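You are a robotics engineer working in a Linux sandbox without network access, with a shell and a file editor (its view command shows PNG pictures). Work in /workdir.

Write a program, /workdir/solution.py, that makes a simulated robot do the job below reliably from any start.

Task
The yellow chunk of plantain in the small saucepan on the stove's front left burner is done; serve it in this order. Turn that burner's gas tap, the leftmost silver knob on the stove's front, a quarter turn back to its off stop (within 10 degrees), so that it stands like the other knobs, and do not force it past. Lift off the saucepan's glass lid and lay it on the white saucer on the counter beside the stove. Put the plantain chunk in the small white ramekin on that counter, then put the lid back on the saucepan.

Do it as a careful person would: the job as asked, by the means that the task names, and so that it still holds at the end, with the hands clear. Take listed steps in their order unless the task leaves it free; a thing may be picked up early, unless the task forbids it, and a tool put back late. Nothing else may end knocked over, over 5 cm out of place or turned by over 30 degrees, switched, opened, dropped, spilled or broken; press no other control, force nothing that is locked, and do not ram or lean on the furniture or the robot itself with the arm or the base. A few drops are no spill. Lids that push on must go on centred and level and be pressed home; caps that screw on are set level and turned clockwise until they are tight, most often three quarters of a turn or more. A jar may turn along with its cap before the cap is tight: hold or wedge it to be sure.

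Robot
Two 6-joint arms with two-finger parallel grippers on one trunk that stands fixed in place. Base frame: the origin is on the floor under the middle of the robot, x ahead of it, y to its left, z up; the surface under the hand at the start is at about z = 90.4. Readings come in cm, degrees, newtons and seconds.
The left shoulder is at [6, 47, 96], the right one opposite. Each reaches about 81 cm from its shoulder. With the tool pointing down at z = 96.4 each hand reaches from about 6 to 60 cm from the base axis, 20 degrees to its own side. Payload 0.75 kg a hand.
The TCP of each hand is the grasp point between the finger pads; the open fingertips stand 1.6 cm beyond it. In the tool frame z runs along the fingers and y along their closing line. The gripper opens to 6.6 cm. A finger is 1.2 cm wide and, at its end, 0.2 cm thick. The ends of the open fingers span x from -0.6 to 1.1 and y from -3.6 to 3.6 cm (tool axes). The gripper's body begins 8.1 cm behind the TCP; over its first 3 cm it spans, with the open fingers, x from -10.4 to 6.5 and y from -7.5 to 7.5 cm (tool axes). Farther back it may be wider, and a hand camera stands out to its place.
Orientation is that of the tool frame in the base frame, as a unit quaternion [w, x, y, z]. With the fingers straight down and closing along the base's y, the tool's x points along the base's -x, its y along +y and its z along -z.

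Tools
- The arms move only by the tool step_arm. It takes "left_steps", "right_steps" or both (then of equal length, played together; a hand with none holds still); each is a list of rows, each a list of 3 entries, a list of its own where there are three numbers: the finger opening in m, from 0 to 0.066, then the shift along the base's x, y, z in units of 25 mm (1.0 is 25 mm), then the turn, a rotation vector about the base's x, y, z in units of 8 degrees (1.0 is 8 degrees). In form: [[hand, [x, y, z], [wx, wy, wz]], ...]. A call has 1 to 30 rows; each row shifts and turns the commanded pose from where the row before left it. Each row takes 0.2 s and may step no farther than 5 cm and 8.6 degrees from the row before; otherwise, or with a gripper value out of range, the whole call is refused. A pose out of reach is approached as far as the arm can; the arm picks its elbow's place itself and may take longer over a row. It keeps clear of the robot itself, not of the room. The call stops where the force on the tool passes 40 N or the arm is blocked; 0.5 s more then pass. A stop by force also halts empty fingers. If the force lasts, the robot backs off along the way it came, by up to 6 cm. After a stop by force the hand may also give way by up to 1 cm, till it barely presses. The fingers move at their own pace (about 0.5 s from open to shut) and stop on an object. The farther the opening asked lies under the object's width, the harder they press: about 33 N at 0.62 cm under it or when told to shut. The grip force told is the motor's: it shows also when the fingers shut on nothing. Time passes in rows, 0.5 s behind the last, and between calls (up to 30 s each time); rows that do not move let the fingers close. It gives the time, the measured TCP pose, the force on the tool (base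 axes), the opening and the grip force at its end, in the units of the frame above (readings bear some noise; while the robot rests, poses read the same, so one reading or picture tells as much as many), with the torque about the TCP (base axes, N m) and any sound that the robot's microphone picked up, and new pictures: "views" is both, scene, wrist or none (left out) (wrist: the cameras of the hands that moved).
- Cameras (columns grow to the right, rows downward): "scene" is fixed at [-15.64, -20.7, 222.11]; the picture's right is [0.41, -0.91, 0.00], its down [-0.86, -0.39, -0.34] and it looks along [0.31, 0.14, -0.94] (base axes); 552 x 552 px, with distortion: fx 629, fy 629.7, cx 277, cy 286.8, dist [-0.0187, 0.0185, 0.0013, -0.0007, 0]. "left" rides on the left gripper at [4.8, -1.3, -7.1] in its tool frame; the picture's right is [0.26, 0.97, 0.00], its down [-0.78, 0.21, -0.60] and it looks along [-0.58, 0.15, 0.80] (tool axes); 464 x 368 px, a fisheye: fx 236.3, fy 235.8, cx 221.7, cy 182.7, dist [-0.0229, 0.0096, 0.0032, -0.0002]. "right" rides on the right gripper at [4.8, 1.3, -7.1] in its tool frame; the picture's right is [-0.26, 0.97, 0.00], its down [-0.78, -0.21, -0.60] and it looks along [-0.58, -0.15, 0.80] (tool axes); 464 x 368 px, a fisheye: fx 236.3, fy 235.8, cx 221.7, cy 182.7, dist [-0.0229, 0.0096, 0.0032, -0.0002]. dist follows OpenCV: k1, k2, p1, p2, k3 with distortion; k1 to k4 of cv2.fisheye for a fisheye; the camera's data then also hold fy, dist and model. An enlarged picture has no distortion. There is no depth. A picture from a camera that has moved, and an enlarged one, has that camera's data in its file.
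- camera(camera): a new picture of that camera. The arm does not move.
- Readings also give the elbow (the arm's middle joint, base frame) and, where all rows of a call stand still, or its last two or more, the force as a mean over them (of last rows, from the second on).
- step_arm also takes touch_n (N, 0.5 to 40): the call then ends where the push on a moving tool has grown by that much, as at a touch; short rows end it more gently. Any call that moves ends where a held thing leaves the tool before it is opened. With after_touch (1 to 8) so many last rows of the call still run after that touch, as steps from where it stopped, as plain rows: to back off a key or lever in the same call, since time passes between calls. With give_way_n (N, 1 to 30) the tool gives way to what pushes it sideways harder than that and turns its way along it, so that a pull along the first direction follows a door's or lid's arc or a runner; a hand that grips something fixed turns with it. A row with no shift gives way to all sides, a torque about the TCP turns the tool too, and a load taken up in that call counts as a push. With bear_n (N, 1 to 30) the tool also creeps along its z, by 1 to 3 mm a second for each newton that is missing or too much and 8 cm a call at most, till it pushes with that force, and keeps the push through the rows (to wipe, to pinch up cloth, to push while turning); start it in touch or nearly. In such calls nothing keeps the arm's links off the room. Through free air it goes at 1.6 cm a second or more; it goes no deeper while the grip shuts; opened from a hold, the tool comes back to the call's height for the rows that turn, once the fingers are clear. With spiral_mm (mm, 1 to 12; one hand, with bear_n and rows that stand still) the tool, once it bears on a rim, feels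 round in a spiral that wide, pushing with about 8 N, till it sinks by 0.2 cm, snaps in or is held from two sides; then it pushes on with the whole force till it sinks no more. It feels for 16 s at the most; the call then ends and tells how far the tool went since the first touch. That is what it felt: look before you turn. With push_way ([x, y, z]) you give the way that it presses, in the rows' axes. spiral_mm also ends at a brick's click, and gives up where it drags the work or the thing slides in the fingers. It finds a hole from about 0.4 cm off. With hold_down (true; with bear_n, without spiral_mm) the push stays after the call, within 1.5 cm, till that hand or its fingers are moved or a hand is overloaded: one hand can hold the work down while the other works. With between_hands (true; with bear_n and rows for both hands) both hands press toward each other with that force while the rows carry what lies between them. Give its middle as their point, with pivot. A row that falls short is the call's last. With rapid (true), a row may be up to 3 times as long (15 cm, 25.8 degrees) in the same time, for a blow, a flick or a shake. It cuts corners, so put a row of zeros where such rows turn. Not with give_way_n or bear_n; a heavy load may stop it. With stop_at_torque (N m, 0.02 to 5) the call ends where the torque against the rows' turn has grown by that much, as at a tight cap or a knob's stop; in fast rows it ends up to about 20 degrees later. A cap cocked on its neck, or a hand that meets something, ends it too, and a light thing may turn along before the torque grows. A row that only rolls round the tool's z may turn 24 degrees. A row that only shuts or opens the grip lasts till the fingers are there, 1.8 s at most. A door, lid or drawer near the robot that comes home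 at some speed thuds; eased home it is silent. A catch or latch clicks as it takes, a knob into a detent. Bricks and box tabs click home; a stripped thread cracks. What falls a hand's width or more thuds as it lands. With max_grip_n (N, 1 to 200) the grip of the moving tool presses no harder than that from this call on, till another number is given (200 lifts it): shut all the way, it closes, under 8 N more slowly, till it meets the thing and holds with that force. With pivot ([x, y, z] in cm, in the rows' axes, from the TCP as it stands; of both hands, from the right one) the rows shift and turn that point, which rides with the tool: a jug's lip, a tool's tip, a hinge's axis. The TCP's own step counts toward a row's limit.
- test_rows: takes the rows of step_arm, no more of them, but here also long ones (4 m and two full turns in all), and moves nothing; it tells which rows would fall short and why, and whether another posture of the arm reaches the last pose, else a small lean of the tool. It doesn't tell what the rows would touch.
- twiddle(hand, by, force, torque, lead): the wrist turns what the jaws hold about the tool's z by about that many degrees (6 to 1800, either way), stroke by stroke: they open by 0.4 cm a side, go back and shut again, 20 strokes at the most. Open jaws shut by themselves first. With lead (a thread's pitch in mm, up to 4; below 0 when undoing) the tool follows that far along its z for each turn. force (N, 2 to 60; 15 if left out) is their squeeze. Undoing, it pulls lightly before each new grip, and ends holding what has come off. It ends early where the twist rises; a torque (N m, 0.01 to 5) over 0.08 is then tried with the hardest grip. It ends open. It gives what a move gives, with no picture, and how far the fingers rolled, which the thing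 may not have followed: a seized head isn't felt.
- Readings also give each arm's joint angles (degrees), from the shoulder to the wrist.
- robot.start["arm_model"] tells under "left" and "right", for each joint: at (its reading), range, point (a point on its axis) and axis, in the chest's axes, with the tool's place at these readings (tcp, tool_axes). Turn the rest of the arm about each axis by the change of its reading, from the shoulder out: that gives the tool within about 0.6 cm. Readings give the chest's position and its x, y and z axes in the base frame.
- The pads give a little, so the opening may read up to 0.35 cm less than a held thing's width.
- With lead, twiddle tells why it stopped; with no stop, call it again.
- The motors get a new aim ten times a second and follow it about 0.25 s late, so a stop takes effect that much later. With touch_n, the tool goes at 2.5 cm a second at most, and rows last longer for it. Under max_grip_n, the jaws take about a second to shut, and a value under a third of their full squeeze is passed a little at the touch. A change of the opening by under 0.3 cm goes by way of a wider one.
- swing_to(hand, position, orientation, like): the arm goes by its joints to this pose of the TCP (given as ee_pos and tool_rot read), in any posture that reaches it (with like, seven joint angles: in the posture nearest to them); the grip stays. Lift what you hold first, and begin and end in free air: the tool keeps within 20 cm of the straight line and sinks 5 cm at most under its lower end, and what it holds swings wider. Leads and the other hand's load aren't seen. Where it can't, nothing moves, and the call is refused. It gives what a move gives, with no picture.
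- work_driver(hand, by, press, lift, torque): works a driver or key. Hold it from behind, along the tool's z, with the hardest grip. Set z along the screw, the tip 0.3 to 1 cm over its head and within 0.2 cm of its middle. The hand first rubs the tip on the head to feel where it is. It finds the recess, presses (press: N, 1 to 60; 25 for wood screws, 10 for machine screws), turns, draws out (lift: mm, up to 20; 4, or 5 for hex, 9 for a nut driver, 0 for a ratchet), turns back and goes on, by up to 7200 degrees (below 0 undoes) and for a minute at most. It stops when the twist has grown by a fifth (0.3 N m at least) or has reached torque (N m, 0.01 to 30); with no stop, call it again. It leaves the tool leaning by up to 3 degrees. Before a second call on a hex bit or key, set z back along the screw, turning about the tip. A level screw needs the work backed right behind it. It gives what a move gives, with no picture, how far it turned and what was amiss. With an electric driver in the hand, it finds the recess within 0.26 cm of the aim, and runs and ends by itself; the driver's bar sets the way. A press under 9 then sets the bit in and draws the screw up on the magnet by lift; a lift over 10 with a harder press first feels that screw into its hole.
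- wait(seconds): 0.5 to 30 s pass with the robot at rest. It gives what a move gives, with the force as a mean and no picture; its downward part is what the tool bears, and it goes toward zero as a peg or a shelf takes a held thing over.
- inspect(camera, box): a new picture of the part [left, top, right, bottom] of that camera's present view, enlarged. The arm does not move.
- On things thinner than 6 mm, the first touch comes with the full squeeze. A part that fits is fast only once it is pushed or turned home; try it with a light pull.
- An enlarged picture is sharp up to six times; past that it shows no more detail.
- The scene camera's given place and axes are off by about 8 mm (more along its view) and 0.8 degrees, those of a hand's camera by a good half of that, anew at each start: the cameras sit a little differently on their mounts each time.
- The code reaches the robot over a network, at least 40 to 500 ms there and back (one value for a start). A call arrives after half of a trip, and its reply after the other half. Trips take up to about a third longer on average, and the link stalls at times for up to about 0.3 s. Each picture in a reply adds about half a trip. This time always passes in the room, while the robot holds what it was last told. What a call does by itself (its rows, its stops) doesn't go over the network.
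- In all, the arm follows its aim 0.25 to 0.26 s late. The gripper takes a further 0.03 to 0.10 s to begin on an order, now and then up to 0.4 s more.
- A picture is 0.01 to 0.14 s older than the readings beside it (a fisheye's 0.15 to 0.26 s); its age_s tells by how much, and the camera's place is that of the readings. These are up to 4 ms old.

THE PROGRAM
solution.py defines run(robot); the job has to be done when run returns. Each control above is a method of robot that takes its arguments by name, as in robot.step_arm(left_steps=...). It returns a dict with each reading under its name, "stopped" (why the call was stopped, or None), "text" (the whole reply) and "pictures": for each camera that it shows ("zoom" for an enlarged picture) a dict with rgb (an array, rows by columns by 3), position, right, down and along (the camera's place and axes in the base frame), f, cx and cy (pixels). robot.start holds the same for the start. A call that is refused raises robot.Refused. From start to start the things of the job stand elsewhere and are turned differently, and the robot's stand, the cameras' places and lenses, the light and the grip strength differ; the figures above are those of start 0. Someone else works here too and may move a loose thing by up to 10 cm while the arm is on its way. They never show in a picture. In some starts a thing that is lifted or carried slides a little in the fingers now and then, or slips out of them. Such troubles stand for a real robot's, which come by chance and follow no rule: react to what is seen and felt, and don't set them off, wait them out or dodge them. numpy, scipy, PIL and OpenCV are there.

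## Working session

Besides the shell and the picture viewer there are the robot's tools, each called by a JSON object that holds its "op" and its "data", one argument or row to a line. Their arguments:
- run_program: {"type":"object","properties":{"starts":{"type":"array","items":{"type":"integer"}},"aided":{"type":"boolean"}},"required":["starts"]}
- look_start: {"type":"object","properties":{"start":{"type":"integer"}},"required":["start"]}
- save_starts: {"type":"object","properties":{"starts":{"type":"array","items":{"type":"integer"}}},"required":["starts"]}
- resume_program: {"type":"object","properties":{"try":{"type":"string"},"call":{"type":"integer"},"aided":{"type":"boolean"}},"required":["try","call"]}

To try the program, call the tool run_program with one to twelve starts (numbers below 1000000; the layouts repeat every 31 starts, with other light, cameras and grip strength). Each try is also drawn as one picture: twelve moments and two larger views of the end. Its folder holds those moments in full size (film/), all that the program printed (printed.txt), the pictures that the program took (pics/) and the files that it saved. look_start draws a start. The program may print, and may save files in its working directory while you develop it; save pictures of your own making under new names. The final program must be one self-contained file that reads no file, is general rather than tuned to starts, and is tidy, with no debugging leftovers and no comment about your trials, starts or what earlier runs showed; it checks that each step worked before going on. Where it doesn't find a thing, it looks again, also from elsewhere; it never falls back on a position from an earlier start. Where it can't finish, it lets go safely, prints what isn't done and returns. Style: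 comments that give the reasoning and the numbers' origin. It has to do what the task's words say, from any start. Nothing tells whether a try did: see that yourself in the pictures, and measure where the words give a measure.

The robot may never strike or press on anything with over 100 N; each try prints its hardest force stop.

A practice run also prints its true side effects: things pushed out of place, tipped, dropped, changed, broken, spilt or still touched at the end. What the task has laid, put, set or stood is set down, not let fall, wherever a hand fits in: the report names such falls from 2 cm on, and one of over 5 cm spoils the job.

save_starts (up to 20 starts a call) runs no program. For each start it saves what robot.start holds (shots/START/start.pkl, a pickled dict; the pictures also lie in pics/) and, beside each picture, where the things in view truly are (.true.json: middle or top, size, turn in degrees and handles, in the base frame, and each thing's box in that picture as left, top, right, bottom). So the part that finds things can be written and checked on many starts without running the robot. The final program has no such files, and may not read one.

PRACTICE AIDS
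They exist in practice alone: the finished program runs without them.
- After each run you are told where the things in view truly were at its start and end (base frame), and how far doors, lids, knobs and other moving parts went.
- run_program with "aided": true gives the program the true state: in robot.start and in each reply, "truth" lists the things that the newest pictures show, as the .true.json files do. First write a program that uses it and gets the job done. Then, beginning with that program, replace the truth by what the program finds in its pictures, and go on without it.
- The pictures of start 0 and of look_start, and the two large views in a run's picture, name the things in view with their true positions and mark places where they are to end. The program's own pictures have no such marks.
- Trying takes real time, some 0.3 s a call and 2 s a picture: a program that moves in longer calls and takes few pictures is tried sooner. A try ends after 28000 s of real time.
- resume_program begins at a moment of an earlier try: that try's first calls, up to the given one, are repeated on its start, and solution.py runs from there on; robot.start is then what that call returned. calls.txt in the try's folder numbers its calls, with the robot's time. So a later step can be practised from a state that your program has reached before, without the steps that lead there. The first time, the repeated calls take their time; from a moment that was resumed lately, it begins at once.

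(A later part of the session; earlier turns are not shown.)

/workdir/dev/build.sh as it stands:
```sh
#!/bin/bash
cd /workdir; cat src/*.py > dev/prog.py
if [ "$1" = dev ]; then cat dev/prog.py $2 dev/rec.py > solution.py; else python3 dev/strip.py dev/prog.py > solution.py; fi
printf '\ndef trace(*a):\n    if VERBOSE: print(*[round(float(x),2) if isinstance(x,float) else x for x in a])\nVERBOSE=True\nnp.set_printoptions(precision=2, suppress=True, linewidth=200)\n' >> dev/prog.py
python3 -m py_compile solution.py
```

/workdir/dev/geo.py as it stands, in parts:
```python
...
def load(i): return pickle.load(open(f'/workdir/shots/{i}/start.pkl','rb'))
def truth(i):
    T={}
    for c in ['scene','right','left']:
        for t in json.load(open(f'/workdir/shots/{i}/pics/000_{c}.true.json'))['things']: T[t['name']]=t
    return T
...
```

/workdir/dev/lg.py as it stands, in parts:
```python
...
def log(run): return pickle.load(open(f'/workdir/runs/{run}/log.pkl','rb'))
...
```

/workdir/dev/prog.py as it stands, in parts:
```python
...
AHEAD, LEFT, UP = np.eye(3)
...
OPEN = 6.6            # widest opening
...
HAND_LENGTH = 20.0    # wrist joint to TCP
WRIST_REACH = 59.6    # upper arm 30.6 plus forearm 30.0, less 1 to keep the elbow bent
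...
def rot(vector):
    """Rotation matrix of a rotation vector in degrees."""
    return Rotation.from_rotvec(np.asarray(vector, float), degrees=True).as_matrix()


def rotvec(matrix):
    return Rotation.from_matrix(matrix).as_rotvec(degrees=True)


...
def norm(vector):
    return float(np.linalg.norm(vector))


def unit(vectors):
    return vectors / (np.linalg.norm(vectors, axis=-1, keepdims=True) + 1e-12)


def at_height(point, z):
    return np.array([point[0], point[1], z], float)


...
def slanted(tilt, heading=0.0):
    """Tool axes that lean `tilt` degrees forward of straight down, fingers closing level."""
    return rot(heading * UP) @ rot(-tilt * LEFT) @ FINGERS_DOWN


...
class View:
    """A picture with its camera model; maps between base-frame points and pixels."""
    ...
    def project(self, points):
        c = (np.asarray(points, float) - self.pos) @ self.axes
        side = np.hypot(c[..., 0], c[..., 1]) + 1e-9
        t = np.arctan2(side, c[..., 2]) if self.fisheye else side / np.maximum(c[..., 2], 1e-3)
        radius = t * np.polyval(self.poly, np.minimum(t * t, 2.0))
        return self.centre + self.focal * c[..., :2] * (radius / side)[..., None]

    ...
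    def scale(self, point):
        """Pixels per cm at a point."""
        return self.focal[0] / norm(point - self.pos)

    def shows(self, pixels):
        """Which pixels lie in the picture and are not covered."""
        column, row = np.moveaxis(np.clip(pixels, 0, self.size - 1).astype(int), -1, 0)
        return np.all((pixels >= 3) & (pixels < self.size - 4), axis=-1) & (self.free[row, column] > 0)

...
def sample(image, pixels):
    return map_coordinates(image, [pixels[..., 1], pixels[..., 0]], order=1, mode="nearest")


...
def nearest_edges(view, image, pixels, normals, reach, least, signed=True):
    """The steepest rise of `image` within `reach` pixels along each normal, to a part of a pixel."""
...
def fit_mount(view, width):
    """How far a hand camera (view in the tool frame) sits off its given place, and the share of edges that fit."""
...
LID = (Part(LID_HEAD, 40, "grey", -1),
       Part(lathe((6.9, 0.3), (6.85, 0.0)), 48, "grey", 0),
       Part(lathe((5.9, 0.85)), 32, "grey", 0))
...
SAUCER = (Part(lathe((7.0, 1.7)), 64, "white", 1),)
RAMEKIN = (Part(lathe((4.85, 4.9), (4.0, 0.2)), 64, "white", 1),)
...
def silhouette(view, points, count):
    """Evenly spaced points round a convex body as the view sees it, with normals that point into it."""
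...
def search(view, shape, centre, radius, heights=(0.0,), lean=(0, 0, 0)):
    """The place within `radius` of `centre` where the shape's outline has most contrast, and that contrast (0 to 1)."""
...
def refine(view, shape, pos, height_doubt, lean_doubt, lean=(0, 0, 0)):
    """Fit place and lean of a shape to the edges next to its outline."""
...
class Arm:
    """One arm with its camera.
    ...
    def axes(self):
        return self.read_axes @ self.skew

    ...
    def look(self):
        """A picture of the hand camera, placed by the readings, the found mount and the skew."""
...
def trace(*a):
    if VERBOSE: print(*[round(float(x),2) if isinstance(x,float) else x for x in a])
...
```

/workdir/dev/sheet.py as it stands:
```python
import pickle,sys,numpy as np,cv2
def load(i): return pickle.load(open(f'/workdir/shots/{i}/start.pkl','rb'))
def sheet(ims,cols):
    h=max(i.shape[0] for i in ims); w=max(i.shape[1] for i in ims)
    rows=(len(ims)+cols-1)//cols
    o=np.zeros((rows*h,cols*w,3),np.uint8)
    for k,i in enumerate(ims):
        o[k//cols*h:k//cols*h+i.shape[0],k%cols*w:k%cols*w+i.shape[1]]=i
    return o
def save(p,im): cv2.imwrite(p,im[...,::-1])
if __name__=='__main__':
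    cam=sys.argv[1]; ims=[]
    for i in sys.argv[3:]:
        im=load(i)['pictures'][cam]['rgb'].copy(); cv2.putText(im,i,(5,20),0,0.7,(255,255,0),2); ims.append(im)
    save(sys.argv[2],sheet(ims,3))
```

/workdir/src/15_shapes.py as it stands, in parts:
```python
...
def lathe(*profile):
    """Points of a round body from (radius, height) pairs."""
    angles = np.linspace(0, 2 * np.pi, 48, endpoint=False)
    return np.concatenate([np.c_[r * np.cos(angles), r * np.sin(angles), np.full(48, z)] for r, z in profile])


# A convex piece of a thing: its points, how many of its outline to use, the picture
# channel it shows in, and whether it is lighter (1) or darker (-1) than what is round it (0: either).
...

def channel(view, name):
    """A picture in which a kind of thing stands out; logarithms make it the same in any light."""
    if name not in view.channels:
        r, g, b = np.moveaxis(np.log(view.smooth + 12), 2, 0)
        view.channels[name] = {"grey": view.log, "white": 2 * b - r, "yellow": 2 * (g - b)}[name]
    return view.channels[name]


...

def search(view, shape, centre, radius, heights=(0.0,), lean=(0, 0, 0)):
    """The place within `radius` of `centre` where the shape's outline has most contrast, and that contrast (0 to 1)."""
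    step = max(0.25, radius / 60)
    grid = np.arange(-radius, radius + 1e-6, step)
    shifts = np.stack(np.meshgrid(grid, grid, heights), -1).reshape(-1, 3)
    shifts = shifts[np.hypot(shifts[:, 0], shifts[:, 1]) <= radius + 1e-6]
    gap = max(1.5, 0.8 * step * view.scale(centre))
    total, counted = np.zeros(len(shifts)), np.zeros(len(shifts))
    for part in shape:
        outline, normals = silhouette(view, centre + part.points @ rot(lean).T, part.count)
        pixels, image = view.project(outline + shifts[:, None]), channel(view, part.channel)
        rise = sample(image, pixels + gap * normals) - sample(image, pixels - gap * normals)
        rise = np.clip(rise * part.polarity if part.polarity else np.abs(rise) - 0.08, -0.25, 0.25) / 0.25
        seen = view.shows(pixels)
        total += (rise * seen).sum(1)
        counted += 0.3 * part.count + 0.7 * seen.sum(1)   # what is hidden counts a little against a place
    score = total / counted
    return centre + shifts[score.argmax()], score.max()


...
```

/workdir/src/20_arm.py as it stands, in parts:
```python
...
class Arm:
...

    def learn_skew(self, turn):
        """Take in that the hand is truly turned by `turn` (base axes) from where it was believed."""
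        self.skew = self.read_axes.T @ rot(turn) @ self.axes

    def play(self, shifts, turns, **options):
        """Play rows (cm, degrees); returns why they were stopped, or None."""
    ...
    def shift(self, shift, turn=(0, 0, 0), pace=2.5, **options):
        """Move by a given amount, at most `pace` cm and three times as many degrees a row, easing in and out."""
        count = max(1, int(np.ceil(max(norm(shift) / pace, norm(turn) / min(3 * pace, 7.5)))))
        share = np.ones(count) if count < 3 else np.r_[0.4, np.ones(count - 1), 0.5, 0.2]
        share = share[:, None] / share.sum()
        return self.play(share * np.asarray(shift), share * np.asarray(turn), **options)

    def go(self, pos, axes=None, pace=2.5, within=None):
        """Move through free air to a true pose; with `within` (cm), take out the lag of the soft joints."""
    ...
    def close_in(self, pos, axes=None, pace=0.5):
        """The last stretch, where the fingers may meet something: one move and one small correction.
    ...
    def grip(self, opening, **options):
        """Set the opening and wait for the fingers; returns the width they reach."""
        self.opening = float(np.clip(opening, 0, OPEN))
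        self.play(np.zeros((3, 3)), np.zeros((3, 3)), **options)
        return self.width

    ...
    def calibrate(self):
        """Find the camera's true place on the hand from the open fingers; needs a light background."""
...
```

View /workdir/dev/a.png

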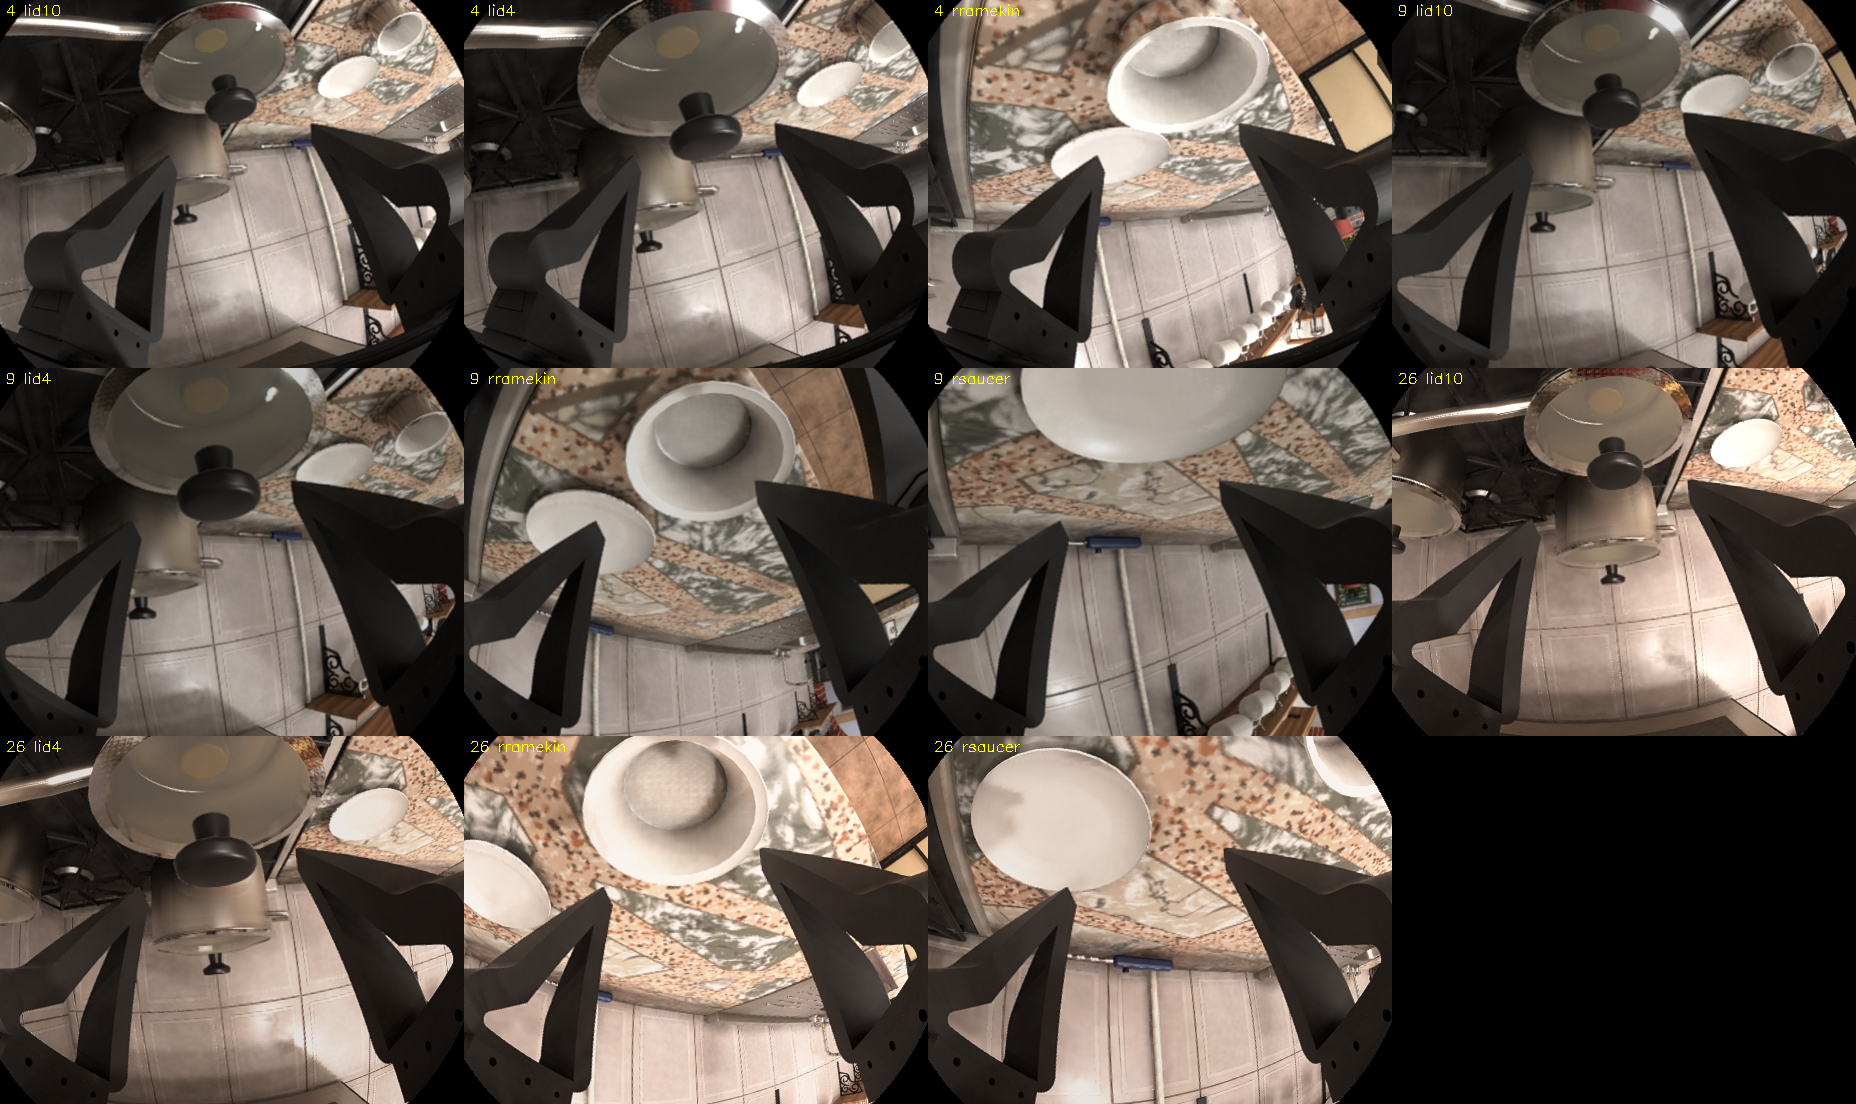

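```bash
cd /workdir; dev/build.sh dev; cat > dev/draw.py <<'E'
import numpy as np,cv2
from prog import *
def draw(view,items,scale=1.5,label=''):
    im=cv2.resize(view.rgb,None,fx=scale,fy=scale,interpolation=cv2.INTER_CUBIC)
    m=cv2.resize(view.free,im.shape[1::-1],interpolation=cv2.INTER_NEAREST)
    im[m==0]=(im[m==0]*0.7+np.array([0,0,60])).astype(np.uint8)
    for shape,pos,up,col in items:
        ax=np.cross(UP,up); R=rot(np.degrees(np.arcsin(min(1,norm(ax))))*unit(ax))
        for part in shape:
            o,_=silhouette(view,pos+part.points@R.T,part.count)
            for p in (view.project(o)+0.5)*scale-0.5: cv2.circle(im,(int(p[0]*16),int(p[1]*16)),16,col,-1,cv2.LINE_AA,4)
    cv2.putText(im,label,(5,15),0,0.5,(255,255,0),1)
    return im
E
cat > dev/t_wrist.py <<'E'
import sys,time,pickle; sys.path.insert(0,'/workdir/dev')
from prog import *
from geo import load,truth
from draw import draw
from sheet import sheet,save
class R: pass
ims=[]
for st in (4,9,26):
    L=dict(pickle.load(open(f'/workdir/runs/005_start{st}/log.pkl','rb'))); T=truth(st)
    r=R(); r.start=load(st); arm=Arm(r,'right')
    v=View(L['rramekin']['pictures']['right']); v.pos,v.axes=arm.mount_pos,arm.mount_axes
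    sh,share=fit_mount(v,6.6); arm.mount_pos=arm.mount_pos+sh; print(st,'mount',sh,share)
    for tag,name,shape,z in (('lid10','saucepan lid',LID,100.3),('lid4','saucepan lid',LID,100.3),('rramekin','ramekin',RAMEKIN,90),('rsaucer','saucer',SAUCER,90)):
        if tag not in L: continue
        arm.reading=L[tag]; r.camera=lambda camera:L[tag]; v=arm.look()
        c=at_height(T[name]['centre'],z); t=time.time()
        p,s=search(v,shape,c,4,(-1,-.5,0,.5,1)); f=refine(v,shape,p,1.0,3.0)
        print(st,tag,'tilt %.0f'%np.degrees(np.arccos(-arm.axes[2,2])),'search',p-c,'%.2f'%s,'fit',f.pos-c,'lean',np.degrees(f.up[:2]),'%.2f'%f.share,'%.2fs'%(time.time()-t))
        ims.append(draw(v,[(shape,f.pos,f.up,(0,255,0))],1.0,f'{st} {tag}')[:220])
save('/workdir/dev/a.png',cv2.resize(sheet(ims,3),None,fx=1.3,fy=1.3))
E
python3 dev/t_wrist.py
```

```text
4 mount [ 0.56 -0.96 -0.62] 0.9722222222222222
4 lid10 tilt 40 search [ 0.25 -0.25 -0.5 ] 0.58 fit [ 0.26 -0.25 -0.41] lean [-0.41  1.5 ] 0.64 0.09s
4 lid4 tilt 39 search [ 0.25  0.   -0.5 ] 0.58 fit [ 0.05 -0.27 -0.1 ] lean [-0.04  3.07] 0.57 0.09s
4 rramekin tilt 35 search [ 0.   -0.25  0.  ] 0.54 fit [-0.01 -0.16 -0.01] lean [ 1.01 -2.38] 0.53 0.06s
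9 mount [-0.49  0.16  0.52] 0.9861111111111112
9 lid10 tilt 39 search [-0.25  0.25  0.5 ] 0.56 fit [0.13 0.32 0.42] lean [-1.68 -1.03] 0.53 0.08s
9 lid4 tilt 40 search [-0.25  0.25  0.5 ] 0.49 fit [0.18 0.19 0.4 ] lean [-2.5  -1.69] 0.59 0.08s
9 rramekin tilt 21 search [-0.25  0.5   0.  ] 0.70 fit [-0.3   0.36  0.33] lean [ 0.26 -1.41] 0.76 0.05s
9 rsaucer tilt 46 search [0.25 0.5  0.  ] 0.66 fit [-0.12  0.22  0.17] lean [-0.32 -2.5 ] 0.94 0.05s
26 mount [-0.57  0.09  0.27] 1.0
26 lid10 tilt 40 search [0. 0. 0.] 0.52 fit [ 0.16  0.07 -0.01] lean [-1.75 -0.66] 0.56 0.08s
26 lid4 tilt 40 search [0.25 0.   0.  ] 0.47 fit [ 0.12 -0.11  0.16] lean [-1.65 -1.09] 0.49 0.08s
26 rramekin tilt 18 search [0. 0. 0.] 0.74 fit [-0.53  0.04  0.37] lean [ 2.05 -1.08] 0.87 0.05s
26 rsaucer tilt 25 search [-0.5  0.  -0.5] 0.88 fit [-0.77 -0.04 -0.23] lean [ 1.   -1.51] 0.92 0.05s
```

View /workdir/dev/a.png

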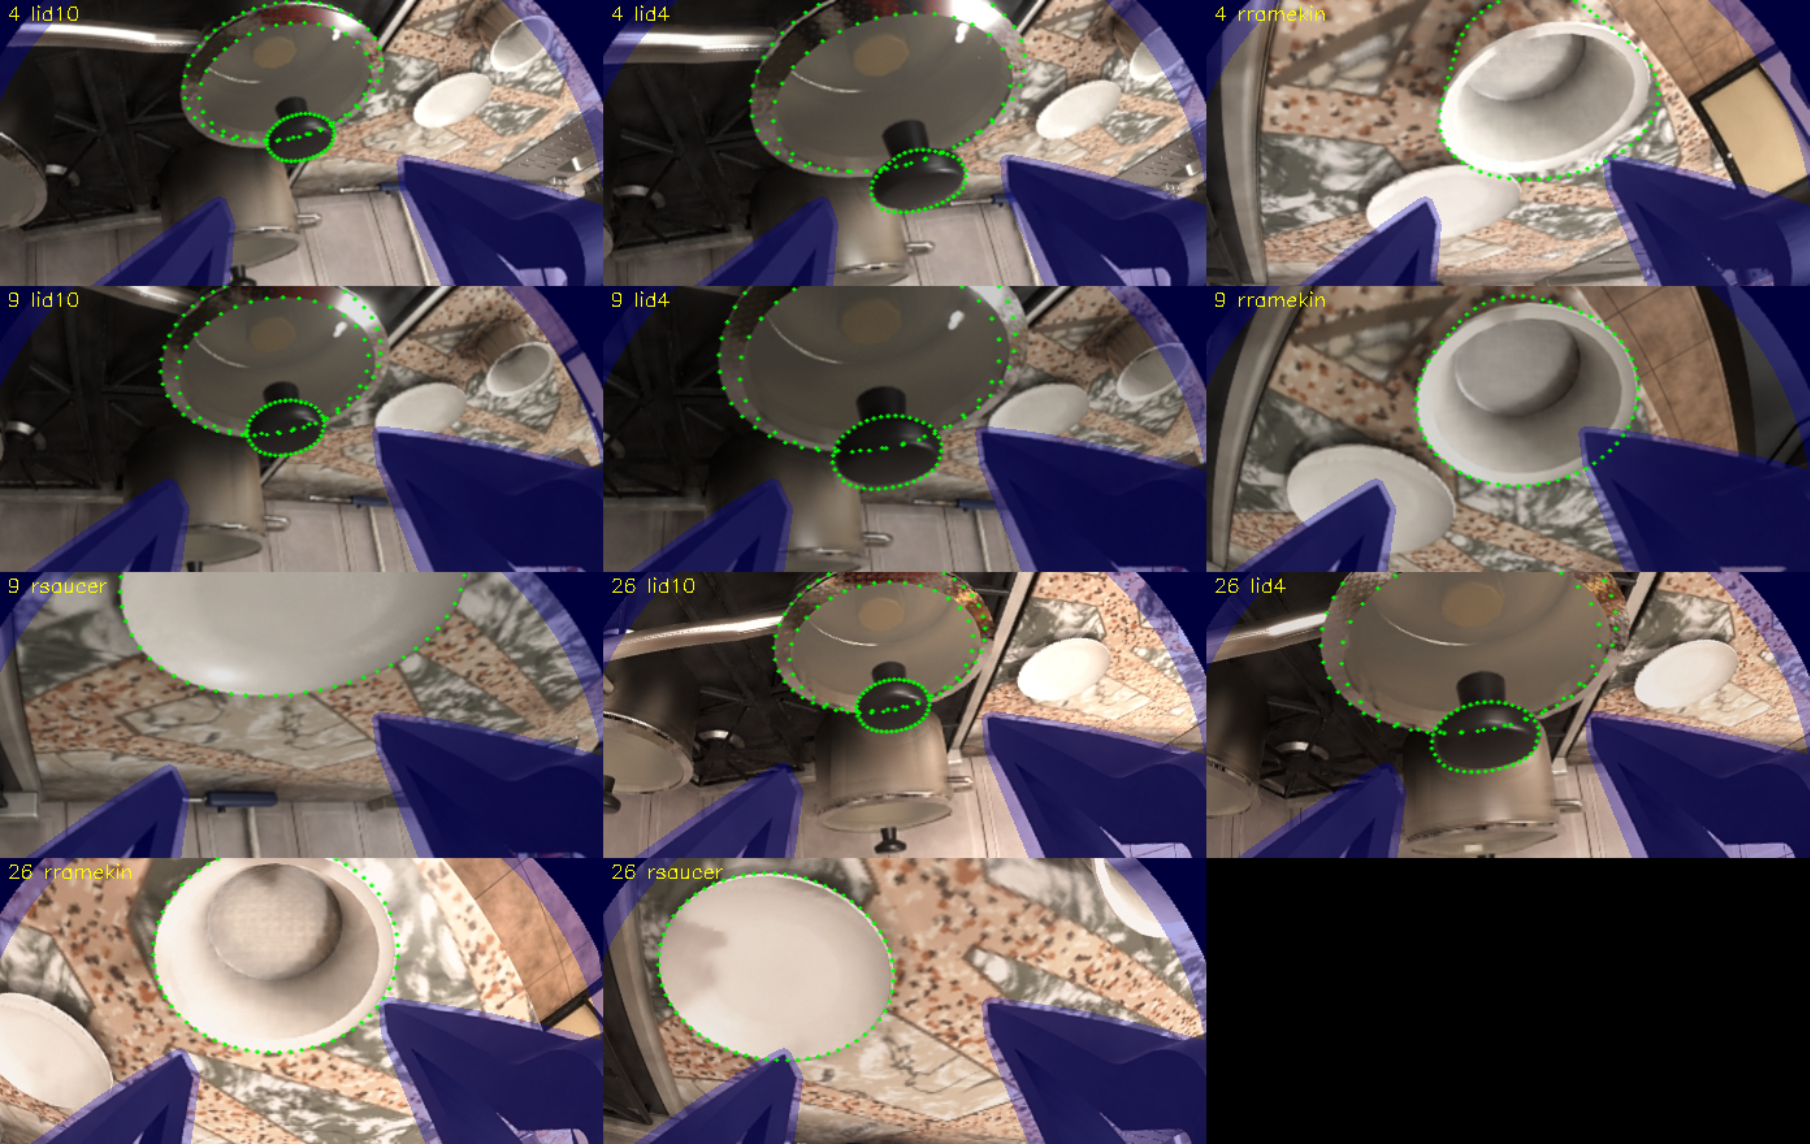

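```bash
cd /workdir; python3 - <<'E'
s=open('src/15_shapes.py').read()
a=s.index('# A convex piece of a thing'); b=s.index('def channel')
s=s[:a]+'''def leaning(up):
    """The least rotation that takes straight up to `up`."""
    axis = np.cross(UP, up)
    return rot(np.degrees(np.arctan2(norm(axis), up[2])) * unit(axis))


# A convex piece of a thing: its points, how many of its outline to use, the picture
# channel it shows in, and whether it is lighter (1) or darker (-1) than what is round it (0: either).
Part = namedtuple("Part", "points count channel polarity")
# A thing as it was found: the middle of its underside, its own up, and the share of its outline seen.
Sighting = namedtuple("Sighting", "pos up share")

# Sizes were measured on enlarged pictures from the side and from above.
LID_HEAD = lathe((1.5, 5.5), (1.9, 5.33), (2.1, 4.9), (2.03, 4.55), (1.7, 4.2), (0.95, 3.65))
LID_STEM = lathe((1.0, 4.0), (1.0, 2.1))
LID_BAND = lathe((6.9, 0.0), (6.9, 0.3), (5.9, 0.85))
SHAPES = {
    "lid": (Part(LID_HEAD, 40, "grey", -1),
            Part(lathe((6.9, 0.3), (6.85, 0.0)), 48, "grey", 0),
            Part(lathe((5.9, 0.85)), 32, "grey", 0)),
    "saucepan": (Part(lathe((6.75, 0.0)), 64, "grey", 1),),
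    "saucer": (Part(lathe((7.0, 1.7)), 64, "white", 1),),
    "ramekin": (Part(lathe((4.85, 4.85)), 64, "white", 1),),
    "plantain": (Part(lathe((1.6, 3.4), (1.8, 3.0), (1.8, 0.4), (1.6, 0.0)), 40, "yellow", 1),),
}


'''+s[b:]
a=s.index('def search')
s=s[:a]+'''def outlines(view, shape, pos, turn):
    """Each part with its silhouette; the first part is solid and hides what lies behind it."""
    front = cv2.convexHull(view.project(pos + shape[0].points @ turn.T).astype(np.float32))
    for part in shape:
        outline, normals = silhouette(view, pos + part.points @ turn.T, part.count)
        free = [part is shape[0] or cv2.pointPolygonTest(front, tuple(p), True) < -2 for p in view.project(outline)]
        yield part, outline[free], normals[free]


def search(view, shape, centre, radius, heights=(0.0,), up=UP):
    """The place within `radius` of `centre` where the shape's outline has most contrast, and that contrast (0 to 1)."""
    step = max(0.2, radius / 60)
    grid = np.arange(-radius, radius + 1e-6, step)
    shifts = np.stack(np.meshgrid(grid, grid, heights), -1).reshape(-1, 3)
    shifts = shifts[np.hypot(shifts[:, 0], shifts[:, 1]) <= radius + 1e-6]
    gap = max(1.5, 0.8 * step * view.scale(centre))
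    total, counted = np.zeros(len(shifts)), np.zeros(len(shifts))
    for part, outline, normals in outlines(view, shape, centre, leaning(up)):
        pixels, image = view.project(outline + shifts[:, None]), channel(view, part.channel)
        rise = sample(image, pixels + gap * normals) - sample(image, pixels - gap * normals)
        rise = np.clip(rise * part.polarity if part.polarity else np.abs(rise) - 0.08, -0.25, 0.25) / 0.25
        seen = view.shows(pixels)
        total += (rise * seen).sum(1)
        counted += 0.3 * len(outline) + 0.7 * seen.sum(1)   # what is hidden counts a little against a place
    score = total / counted
    return centre + shifts[score.argmax()], score.max()


def refine(view, shape, pos, height_doubt, lean_doubt, up=UP):
    """Fit place and lean of a shape to the edges next to its outline."""
    start = np.r_[pos, rotvec(leaning(up))[:2]]
    x, share = start, 0.0
    doubts = np.array([3.0, 3.0, height_doubt, lean_doubt, lean_doubt])
    for reach in (0.5, 0.3, 0.2, 0.15):   # cm
        turn, terms, shown = rot([x[3], x[4], 0]), [], 0
        for part, outline, normals in outlines(view, shape, x[:3], turn):
            pixels = view.project(outline)
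            edges, good = nearest_edges(view, channel(view, part.channel), pixels, normals * (part.polarity or 1),
                                        max(2.0, reach * view.scale(x[:3])), 0.025, part.polarity != 0)
            good &= view.shows(pixels)
            shown += view.shows(pixels).sum()
            terms.append(np.c_[(outline - x[:3]) @ turn, edges, normals][good])
        terms = np.concatenate(terms)
        if len(terms) < 12:
            return Sighting(pos, up, 0.0)

        def misfit(y):
            pixels = view.project(y[:3] + terms[:, :3] @ rot([y[3], y[4], 0]).T)
            return np.r_[((pixels - terms[:, 3:5]) * terms[:, 5:]).sum(1) / tolerance, (y - start) / doubts]

        tolerance = max(0.8, 0.06 * view.scale(x[:3]))   # pixels; the models are good to 0.06 cm
        fit = least_squares(misfit, x, loss="soft_l1")
        x, share = fit.x, np.sum(np.abs(fit.fun[:-5]) < 1.5) / max(shown, 0.4 * sum(p.count for p in shape))
    return Sighting(x[:3], rot([x[3], x[4], 0]) @ UP, share)


'''
open('src/15_shapes.py','w').write(s)

s=open('src/20_arm.py').read()
s=s.replace('''    def learn_skew(self, turn):''','''    def facing(self, point, tilt):
        """Tool axes that lean by `tilt` in the upright plane through the shoulder and `point`."""
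        x, y, _ = point - self.shoulder
        return slanted(tilt, np.degrees(np.arctan2(y, x)))

    def tilt_for(self, *points):
        """The least tilt, up to 60 degrees, at which the TCP reaches all the points; else infinity."""
        for tilt in range(0, 61):
            wrists = [point - HAND_LENGTH * self.facing(point, tilt)[:, 2] for point in points]
            if all(norm(wrist - self.shoulder) <= WRIST_REACH for wrist in wrists):
                return tilt
        return np.inf

    def learn_skew(self, turn):''')
open('src/20_arm.py','w').write(s)
E
cat > src/90_run.py <<'E'
def run(robot):
    pass
E
cat > dev/x_probe.py <<'E'

def sight(view, name, guess, radius=3.0, heights=(-1,-.5,0,.5,1), hd=1.0, ld=3.0, tag=''):
    p, s = search(view, SHAPES[name], guess, radius, heights)
    f = refine(view, SHAPES[name], p, hd, ld)
    trace(tag, name, 'score', float(s), 'share', float(f.share), 'pos', f.pos, 'lean', np.degrees(f.up[:2]))
    return f
def true(robot, name):
    T = {t['name']: t for t in robot.start['truth']}
    t = T[name]
    return at_height(t['centre'], t['foot_top_z'][0])
def pick(arm, pos, tilt):
    for back in (9, 4):
        ax = arm.facing(pos, tilt)
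        arm.go(pos + 4.65*UP - back*ax[:,2], ax, within=0.5)
        f = sight(arm.look(), 'lid', pos, tag='pick%d'%back); pos = f.pos
    ax = arm.facing(pos, tilt)
    trace('there', arm.close_in(pos + 4.65*UP, ax), arm.pos - pos)
    trace('width', arm.grip(0, max_grip_n=200), arm.pos)
    sight(arm.look(), 'lid', arm.pos - 4.65*UP, 1.0, tag='gripped')
    arm.shift(3*UP, pace=0.7)
    sight(arm.look(), 'lid', arm.pos - 4.65*UP, 1.0, tag='lifted')
def place(arm, name, pos, seat, tilt):
    ax = arm.facing(pos, tilt); fwd = unit(at_height(ax[:,2],0)) if tilt>0 else -ax[:,0]
    arm.go(at_height(arm.pos, 108.0), pace=1.5)
    arm.go(at_height(pos - 5*fwd, 108.0), ax, pace=1.5)
    for back, up in ((5, 6), (2.5, 3.5), (0, 2)):
        arm.go(at_height(pos - back*fwd, seat + up + 4.65), ax, pace=1.5, within=0.4)
        v = arm.look()
        held = sight(v, 'lid', arm.pos - 4.65*UP, 1.0, tag='held'); trace('inhand', held.pos - arm.pos)
        sight(v, name, pos, tag='through')
    arm.go(at_height(pos, seat + 1.2 + 4.65), ax, pace=0.5, within=0.25)
    for k in range(2):
        st = arm.play(np.zeros((5,3)), np.zeros((5,3)), bear_n=3, push_way=[0,0,-1])
        trace('bear', st, arm.pos, arm.reading[arm.side+'_wrist_force'], arm.reading['time'], arm.reading['text'][-300:] if k==0 else '')
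    arm.look()
    arm.grip(OPEN)
    trace('open', arm.pos)
    arm.shift(-8*arm.axes[:,2], pace=1.0)
    return sight(arm.look(), 'lid', at_height(pos, seat), tag='placed').pos
def run(robot):
    arm = Arm(robot, 'right')
    lid, sau, ram = true(robot,'saucepan lid'), true(robot,'saucer'), true(robot,'ramekin')
    arm.go(at_height(lid - [8,0,0], 114), arm.facing(lid, 35))
    trace(arm.calibrate())
    tilt = max(10, arm.tilt_for(at_height(sau, 96), at_height(sau,100), at_height(ram, 100), at_height(ram,103))); trace('tilt', tilt)
    pick(arm, lid, tilt)
    p = place(arm, 'ramekin', ram, 94.5, tilt)
    robot.camera(camera='scene')
    pick(arm, p, tilt)
    p = place(arm, 'saucer', sau, 91.6, tilt)
    arm.go(at_height(arm.pos, 108))
    ax = arm.facing(lid, 8)
    arm.go(at_height(lid, 108), ax)
    for z in (108, 103):
        arm.go(at_height(lid, z), ax, within=0.4)
        v = arm.look()
        pan = sight(v, 'saucepan', at_height(lid, 100.4)); ch = sight(v, 'plantain', at_height(lid, 93.6))
    arm.grip(5.4)
    trace('there', arm.close_in(ch.pos + 2.9*UP, ax), arm.pos - ch.pos)
    arm.look()
    trace('width', arm.grip(0, max_grip_n=12), arm.pos)
    arm.go(at_height(arm.pos, 105.5), pace=1.0)
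    t2 = max(8, arm.tilt_for(at_height(ram, 94), at_height(ram, 101)))
    ax = arm.facing(ram, t2)
    arm.go(at_height(ram + 3*ax[:,0], 105.5), ax, pace=1.5)
    for z in (104, 100):
        arm.go(at_height(ram, z), ax, within=0.4)
        v = arm.look(); r = sight(v, 'ramekin', ram); sight(v, 'plantain', arm.pos - 2.9*UP, 1.0, tag='held')
    trace('there', arm.close_in(r.pos + (0.7+2.9+0.5)*UP, ax), arm.pos - r.pos)
    arm.grip(arm.width + 0.9)
    arm.shift(-8*arm.axes[:,2], pace=1.0)
    v = arm.look(); r = sight(v, 'ramekin', ram); sight(v, 'plantain', r.pos + 0.7*UP, tag='placed')
    arm.grip(OPEN)
    arm.go(at_height(arm.pos, 106))
    pick(arm, p, tilt)
    place(arm, 'saucepan', at_height(lid, 100.4), 100.3, tilt)
    arm.go(at_height(arm.pos, 116))
    arm.go(arm.home, slanted(0))
    robot.camera(camera='scene')
E
dev/build.sh dev dev/x_probe.py
```

```text
(no output)
```

{"op": "run_program", "data": {
  "starts": [0,10],
  "aided": true
}}

```text
start 0: the program ran to its end; ended at 169 s after 122 calls; force stops 0; side effects: saucepan was pushed out of place; picture: runs/009_start0/film.png
truly, at the start (base frame, cm): front left burner knob middle [28.1, -27.4, 85.4], turned to 90.0 degrees (shut 0.0, open 160.0); saucepan lid middle [43.5, -30.8, 103.0], turned -90.0 degrees; saucer middle [54.6, -3.6, 90.9], turned 97.0 degrees; fried plantain chunk middle [43.5, -30.8, 95.3], turned -90.0 degrees; ramekin middle [36.9, -1.3, 92.5], turned 55.0 degrees; saucepan middle [41.1, -36.7, 97.5], turned -112.0 degrees; stew pot lid middle [47.5, -59.0, 104.3], turned -90.0 degrees; oven knob middle [28.1, -45.0, 85.4], turned to 0.0 degrees (shut 0.0, open 210.0); back left burner knob middle [28.1, -34.9, 85.4], turned to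 0.0 degrees (shut 0.0, open 160.0); stew pot middle [47.5, -59.0, 97.7], turned -30.0 degrees; back right burner knob middle [28.1, -54.8, 85.4], turned to 0.0 degrees (shut 0.0, open 160.0); spark button middle [28.5, -21.0, 85.1], slid to -0.0 (shut 0.0, open 0.4); front right burner knob middle [28.1, -62.6, 85.4], turned to 0.0 degrees (shut 0.0, open 160.0); tall pot lid middle [68.5, -31.8, 108.0], turned -90.0 degrees; tall pot middle [68.5, -31.8, 99.6], turned -70.0 degrees
truly, at the end (base frame, cm): front left burner knob middle [28.1, -27.4, 85.4], turned to 90.0 degrees (shut 0.0, open 160.0); saucepan lid middle [43.6, -31.1, 103.7], turned -91.0 degrees; saucer middle [54.7, -3.7, 90.9], turned 96.0 degrees; fried plantain chunk middle [36.4, -2.0, 92.1], turned -57.0 degrees; ramekin middle [36.8, -1.4, 92.5], turned 55.0 degrees; saucepan middle [39.1, -41.5, 97.5], turned -113.0 degrees; stew pot lid middle [47.5, -59.0, 104.3], turned -90.0 degrees; oven knob middle [28.1, -45.0, 85.4], turned to 0.0 degrees (shut 0.0, open 210.0); stew pot middle [47.5, -59.0, 97.7], turned -30.0 degrees; back left burner knob middle [28.1, -34.9, 85.4], turned to 0.0 degrees (shut 0.0, open 160.0); back right burner knob middle [28.1, -54.8, 85.4], turned to 0.0 degrees (shut 0.0, open 160.0); spark button middle [28.5, -21.0, 85.1], slid to -0.0 (shut 0.0, open 0.4); front right burner knob middle [28.1, -62.6, 85.4], turned to 0.0 degrees (shut 0.0, open 160.0); tall pot lid middle [68.5, -31.8, 108.0], turned -90.0 degrees; tall pot middle [68.5, -31.8, 99.6], turned -70.0 degrees
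truly, parts that move: front left burner knob turns from 0 (shut) to 160 (open) degrees: 90 at the start, 90 to 90 on the way, 90 at the end; oven knob turns from 0 (shut) to 210 (open) degrees: 0 at the start, 0 to 0 on the way, 0 at the end; back left burner knob turns from 0 (shut) to 160 (open) degrees: 0 at the start, 0 to 0 on the way, 0 at the end; back right burner knob turns from 0 (shut) to 160 (open) degrees: 0 at the start, 0 to 0 on the way, 0 at the end; spark button slides from 0 (shut) to 4 (open) mm: -0 at the start, -0 to -0 on the way, -0 at the end; front right burner knob turns from 0 (shut) to 160 (open) degrees: 0 at the start, 0 to 0 on the way, 0 at the end; gas lighter trigger slides from 0 (shut) to 4 (open) mm: -0 at the start, -0 to -0 on the way, -0 at the end

start 10: the program ran to its end; ended at 145 s after 120 calls; force stops 0; side effects: saucepan was pushed out of place; saucepan lid was let fall 4 cm into its place; picture: runs/009_start10/film.png
truly, at the start (base frame, cm): front left burner knob middle [28.1, -32.4, 85.4], turned to 90.0 degrees (shut 0.0, open 160.0); saucepan lid middle [43.5, -35.8, 103.0], turned -90.0 degrees; saucer middle [54.7, -13.2, 90.9], turned 95.0 degrees; fried plantain chunk middle [43.5, -35.8, 95.3], turned -90.0 degrees; ramekin middle [34.2, -13.5, 92.5], turned -172.0 degrees; saucepan middle [41.1, -41.7, 97.5], turned -112.0 degrees; back left burner knob middle [28.1, -39.9, 85.4], turned to 0.0 degrees (shut 0.0, open 160.0); spark button middle [28.5, -26.0, 85.1], slid to -0.0 (shut 0.0, open 0.4); oven knob middle [28.1, -50.0, 85.4], turned to 0.0 degrees (shut 0.0, open 210.0); stew pot lid middle [47.5, -64.0, 104.3], turned -90.0 degrees; back right burner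 knob middle [28.1, -59.8, 85.4], turned to 0.0 degrees (shut 0.0, open 160.0)
truly, at the end (base frame, cm): front left burner knob middle [28.1, -32.4, 85.4], turned to 90.0 degrees (shut 0.0, open 160.0); saucepan lid middle [43.5, -35.2, 95.9], turned -90.0 degrees; saucer middle [54.6, -13.0, 90.9], turned 94.0 degrees; fried plantain chunk middle [33.4, -13.9, 92.1], turned -58.0 degrees; ramekin middle [34.1, -13.5, 92.5], turned -173.0 degrees; saucepan middle [37.3, -55.1, 96.6], turned -109.0 degrees; back left burner knob middle [28.1, -39.9, 85.4], turned to 0.0 degrees (shut 0.0, open 160.0); spark button middle [28.5, -26.0, 85.1], slid to -0.0 (shut 0.0, open 0.4); oven knob middle [28.1, -50.0, 85.4], turned to 0.0 degrees (shut 0.0, open 210.0); stew pot lid middle [47.5, -64.0, 104.3], turned -90.0 degrees; back right burner knob middle [28.1, -59.8, 85.4], turned to 0.0 degrees (shut 0.0, open 160.0); tall pot lid middle [68.5, -36.8, 108.0], turned -90.0 degrees
truly, parts that move: front left burner knob turns from 0 (shut) to 160 (open) degrees: 90 at the start, 90 to 90 on the way, 90 at the end; back left burner knob turns from 0 (shut) to 160 (open) degrees: 0 at the start, 0 to 0 on the way, 0 at the end; spark button slides from 0 (shut) to 4 (open) mm: -0 at the start, -0 to -0 on the way, -0 at the end; oven knob turns from 0 (shut) to 210 (open) degrees: 0 at the start, 0 to 0 on the way, 0 at the end; back right burner knob turns from 0 (shut) to 160 (open) degrees: 0 at the start, 0 to 0 on the way, 0 at the end; front right burner knob turns from 0 (shut) to 160 (open) degrees: 0 at the start, 0 to 0 on the way, 0 at the end; gas lighter trigger slides from 0 (shut) to 4 (open) mm: -0 at the start, -0 to -0 on the way, -0 at the end
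```

```bash
cd /workdir; cat runs/009_start0/trace.txt | cut -c1-420; python3 - <<'E'
import sys; sys.path.insert(0,'dev')
from lg import *
for run in ('009_start0','009_start10'):
    last={}
    for i,(n,k,r,who) in enumerate(log(run)):
        for t in r.get('truth') or []:
            if t['name'] in('saucepan','saucer','ramekin'):
                c=np.array(t['centre'])
                if t['name'] in last and np.linalg.norm(c-last[t['name']])>0.15: print(run,i,n,who,t['name'],c,t['tilt'])
                last[t['name']]=c
E
```

```text
#2 mount right [ 0.2  -0.03  0.4 ] 0.74
#2 True
#2 tilt 29
#5 pick9 lid score 0.45 share 0.63 pos [ 43.69 -30.6  101.27] lean [-4.25 -1.51]
#8 pick4 lid score 0.50 share 0.57 pos [ 43.69 -30.56 101.58] lean [ 1.25 -1.07]
#9 there True [-0.11  0.    4.62]
#10 width 4.16 [ 43.6  -30.52 106.16]
#11 gripped lid score 0.47 share 0.73 pos [ 43.53 -30.61 100.61] lean [-1.02 -0.07]
#13 lifted lid score 0.45 share 0.71 pos [ 43.29 -30.72 102.66] lean [-0.5   0.78]
#18 held lid score 0.59 share 0.77 pos [34.11 -5.48 99.31] lean [-1.03 -1.15]
#18 inhand [ 0.02 -0.03 -5.58]
#18 through ramekin score 0.55 share 0.69 pos [36.81 -0.62 90.79] lean [-1.57 -3.23]
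#21 held lid score 0.54 share 0.75 pos [35.53 -3.15 97.19] lean [-0.57 -1.56]
#21 inhand [-0.03 -0.01 -5.57]
#21 through ramekin score 0.41 share 0.69 pos [36.75 -0.63 90.63] lean [-1.14 -2.89]
#23 held lid score 0.50 share 0.74 pos [36.93 -1.54 95.44] lean [-2.06 -0.21]
#23 inhand [ 0.16 -0.07 -5.63]
#23 through ramekin score 0.38 share 0.58 pos [35.98 -1.43 91.23] lean [-0.07  4.64]
#28 bear None [ 36.85  -1.43 100.97] [0.8, 0.5, 9.4] 34.90 ight_grasp_force: 32.4
right_joint angles: [55.9, 19.3, 0.0, 78.3, -0.1, 53.1, 0.2]
right_elbow: [14.79, -34.35, 122.42]
right joints allow a turn about the tool's z of: [170.0, -170.0]
chest position: [-0.01, -0.0, 96.02]
chest axes: [[1.0, 0.0, 0.0001], [0.0, 1.0, -0.0001], [-0.0001, 0.0001, 1.0]]
#29 bear None [ 36.82  -1.48 100.96] [0.9, 1.1, 8.3] 36.70 
#31 open [ 36.83  -1.5  100.97]
#33 placed lid score 0.66 share 0.65 pos [36.73 -1.43 95.37] lean [ 0.28 -2.28]
#36 pick9 lid score 0.67 share 0.78 pos [36.79 -1.44 95.33] lean [ 0.64 -0.9 ]
#39 pick4 lid score 0.62 share 0.70 pos [36.9  -1.63 95.37] lean [-2.09  0.04]
#41 there True [ 0.02 -0.05  4.33]
#42 width 3.77 [36.96 -1.68 99.71]
#43 gripped lid score 0.40 share 0.66 pos [36.83 -1.86 95.32] lean [-0.29  0.59]
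#45 lifted lid score 0.41 share 0.76 pos [36.75 -1.88 97.56] lean [1.29 0.23]
#51 held lid score 0.41 share 0.60 pos [50.61 -6.94 98.23] lean [-3.1 -1.7]
#51 inhand [-0.29 -0.04 -4.05]
#51 through saucer score 0.74 share 0.81 pos [54.56 -3.2  90.41] lean [-2.19 -0.71]
#54 held lid score 0.36 share 0.44 pos [52.52 -5.33 94.39] lean [-0.61 -1.2 ]
#54 inhand [-0.27 -0.01 -5.58]
#54 through saucer score 0.43 share 0.87 pos [54.54 -3.2  90.25] lean [-2.59 -0.5 ]
#56 held lid score 0.34 share 0.42 pos [54.38 -4.53 94.39] lean [-2.29 -4.28]
#56 inhand [-0.36 -0.88 -3.58]
#56 through saucer score 0.39 share 0.53 pos [55.29 -2.87 89.99] lean [1.82 0.78]
#58 bear None [54.79 -3.39 96.09] [22.2, 21.2, 11.7] 73.10 3.77
right_grasp_force: 32.8
right_joint angles: [41.9, 45.9, 0.0, 42.3, -0.5, 62.6, 0.0]
right_elbow: [24.94, -29.67, 112.32]
right joints allow a turn about the tool's z of: [170.0, -170.0]
chest position: [-0.01, -0.01, 96.02]
chest axes: [[1.0, 0.0, 0.0001], [0.0, 1.0, 0.0], [-0.0001, 0.0, 1.0]]
#59 bear None [54.77 -3.39 96.09] [0.3, 0.6, 1.5] 74.90 
#61 open [54.65 -3.33 95.99]
#63 placed lid score 0.63 share 0.74 pos [54.55 -3.37 91.71] lean [ 1.15 -0.56]
#67  saucepan score 0.66 share 0.88 pos [ 43.54 -30.62 101.23] lean [-1.75 -0.49]
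#67  plantain score 1.00 share 0.75 pos [ 43.86 -30.39  93.78] lean [ 0.55 -1.51]
#69  saucepan score 0.52 share 0.74 pos [ 43.32 -30.46 101.35] lean [-0.45  0.31]
#69  plantain score 0.99 share 0.80 pos [ 44.16 -30.27  93.43] lean [-4.2  -3.92]
#72 there False [-0.17 -0.09  3.92]
#74 width 3.39 [ 43.92 -30.34  97.16]
#78  ramekin score 0.59 share 0.72 pos [36.78 -0.64 90.65] lean [-0.32 -3.46]
#78 held plantain score 0.90 share 0.86 pos [ 36.75  -1.55 100.19] lean [ 0.36 -0.47]
#81  ramekin score 0.64 share 0.78 pos [36.81 -0.83 90.36] lean [-1.15 -1.4 ]
#81 held plantain score 0.91 share 0.97 pos [36.8  -1.48 96.2 ] lean [ 0.35 -0.03]
#83 there True [-0.18 -0.33  4.44]
#86  ramekin score 0.84 share 0.96 pos [36.76 -0.86 90.45] lean [-0.46 -0.91]
#86 placed plantain score 1.00 share 0.75 pos [36.7  -0.95 89.99] lean [ 0.01 -2.62]
#92 pick9 lid score 0.59 share 0.71 pos [54.61 -3.47 91.73] lean [1.74 1.61]
#95 pick4 lid score 0.58 share 0.75 pos [54.49 -3.54 91.74] lean [0.9  0.65]
#96 there True [ 0.09 -0.13  4.63]
#97 width 3.86 [54.69 -3.45 96.42]
#98 gripped lid score 0.41 share 0.69 pos [54.48 -3.59 91.73] lean [0.9  0.87]
#100 lifted lid score 0.35 share 0.46 pos [54.34 -4.43 95.49] lean [-0.25 -1.39]
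#105 held lid score 0.42 share 0.70 pos [ 38.7  -32.96 106.24] lean [0.99 0.75]
#105 inhand [-0.19 -0.11 -4.71]
#105 through saucepan score 0.18 share 0.21 pos [ 41.21 -30.1  100.2 ] lean [ 7.68 -1.61]
#108 held lid score 0.42 share 0.65 pos [ 41.16 -31.92 103.73] lean [0.81 0.99]
#108 inhand [-0.16 -0.12 -4.72]
#108 through saucepan score 0.19 share 0.22 pos [ 43.07 -30.31 101.09] lean [0.32 6.59]
#111 held lid score 0.42 share 0.65 pos [ 43.49 -30.8  102.29] lean [0.24 1.4 ]
#111 inhand [-0.15 -0.15 -4.69]
#111 through saucepan score 0.23 share 0.00 pos [ 44.3 -33.6 101.4] lean [0. 0.]
#114 bear None [ 43.7  -30.84 105.98] [7.8, 4.0, 8.6] 157.20 ght_grasp_force: 33.0
right_joint angles: [23.1, -8.6, 0.0, 104.6, 0.4, 54.7, -0.2]
right_elbow: [7.31, -46.53, 126.72]
right joints allow a turn about the tool's z of: [170.0, -170.0]
chest position: [-0.01, -0.01, 96.02]
chest axes: [[1.0, 0.0, 0.0001], [0.0, 1.0, -0.0001], [-0.0001, 0.0001, 1.0]]
#115 bear None [ 43.68 -30.85 105.97] [8.2, 3.8, 7.8] 159.00 
#117 open [ 43.69 -30.85 105.99]
#119 placed lid score 0.48 share 0.69 pos [ 43.89 -30.83 101.16] lean [-0.44 -0.81]
009_start0 102 step_arm place>go>shift>play saucepan [ 39.1 -41.5  97.5] 0
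009_start10 51 step_arm place>play saucer [ 54.7 -13.1  91.1] 4
009_start10 54 step_arm place>grip>play saucer [ 54.7 -13.2  90.9] 0
009_start10 93 step_arm pick>grip>play saucer [ 54.6 -13.   90.9] 0
009_start10 98 step_arm place>go>shift>play saucepan [ 37.5 -54.7  96.5] 16
009_start10 99 step_arm place>go>shift>play saucepan [ 37.3 -55.1  96.6] 12
```

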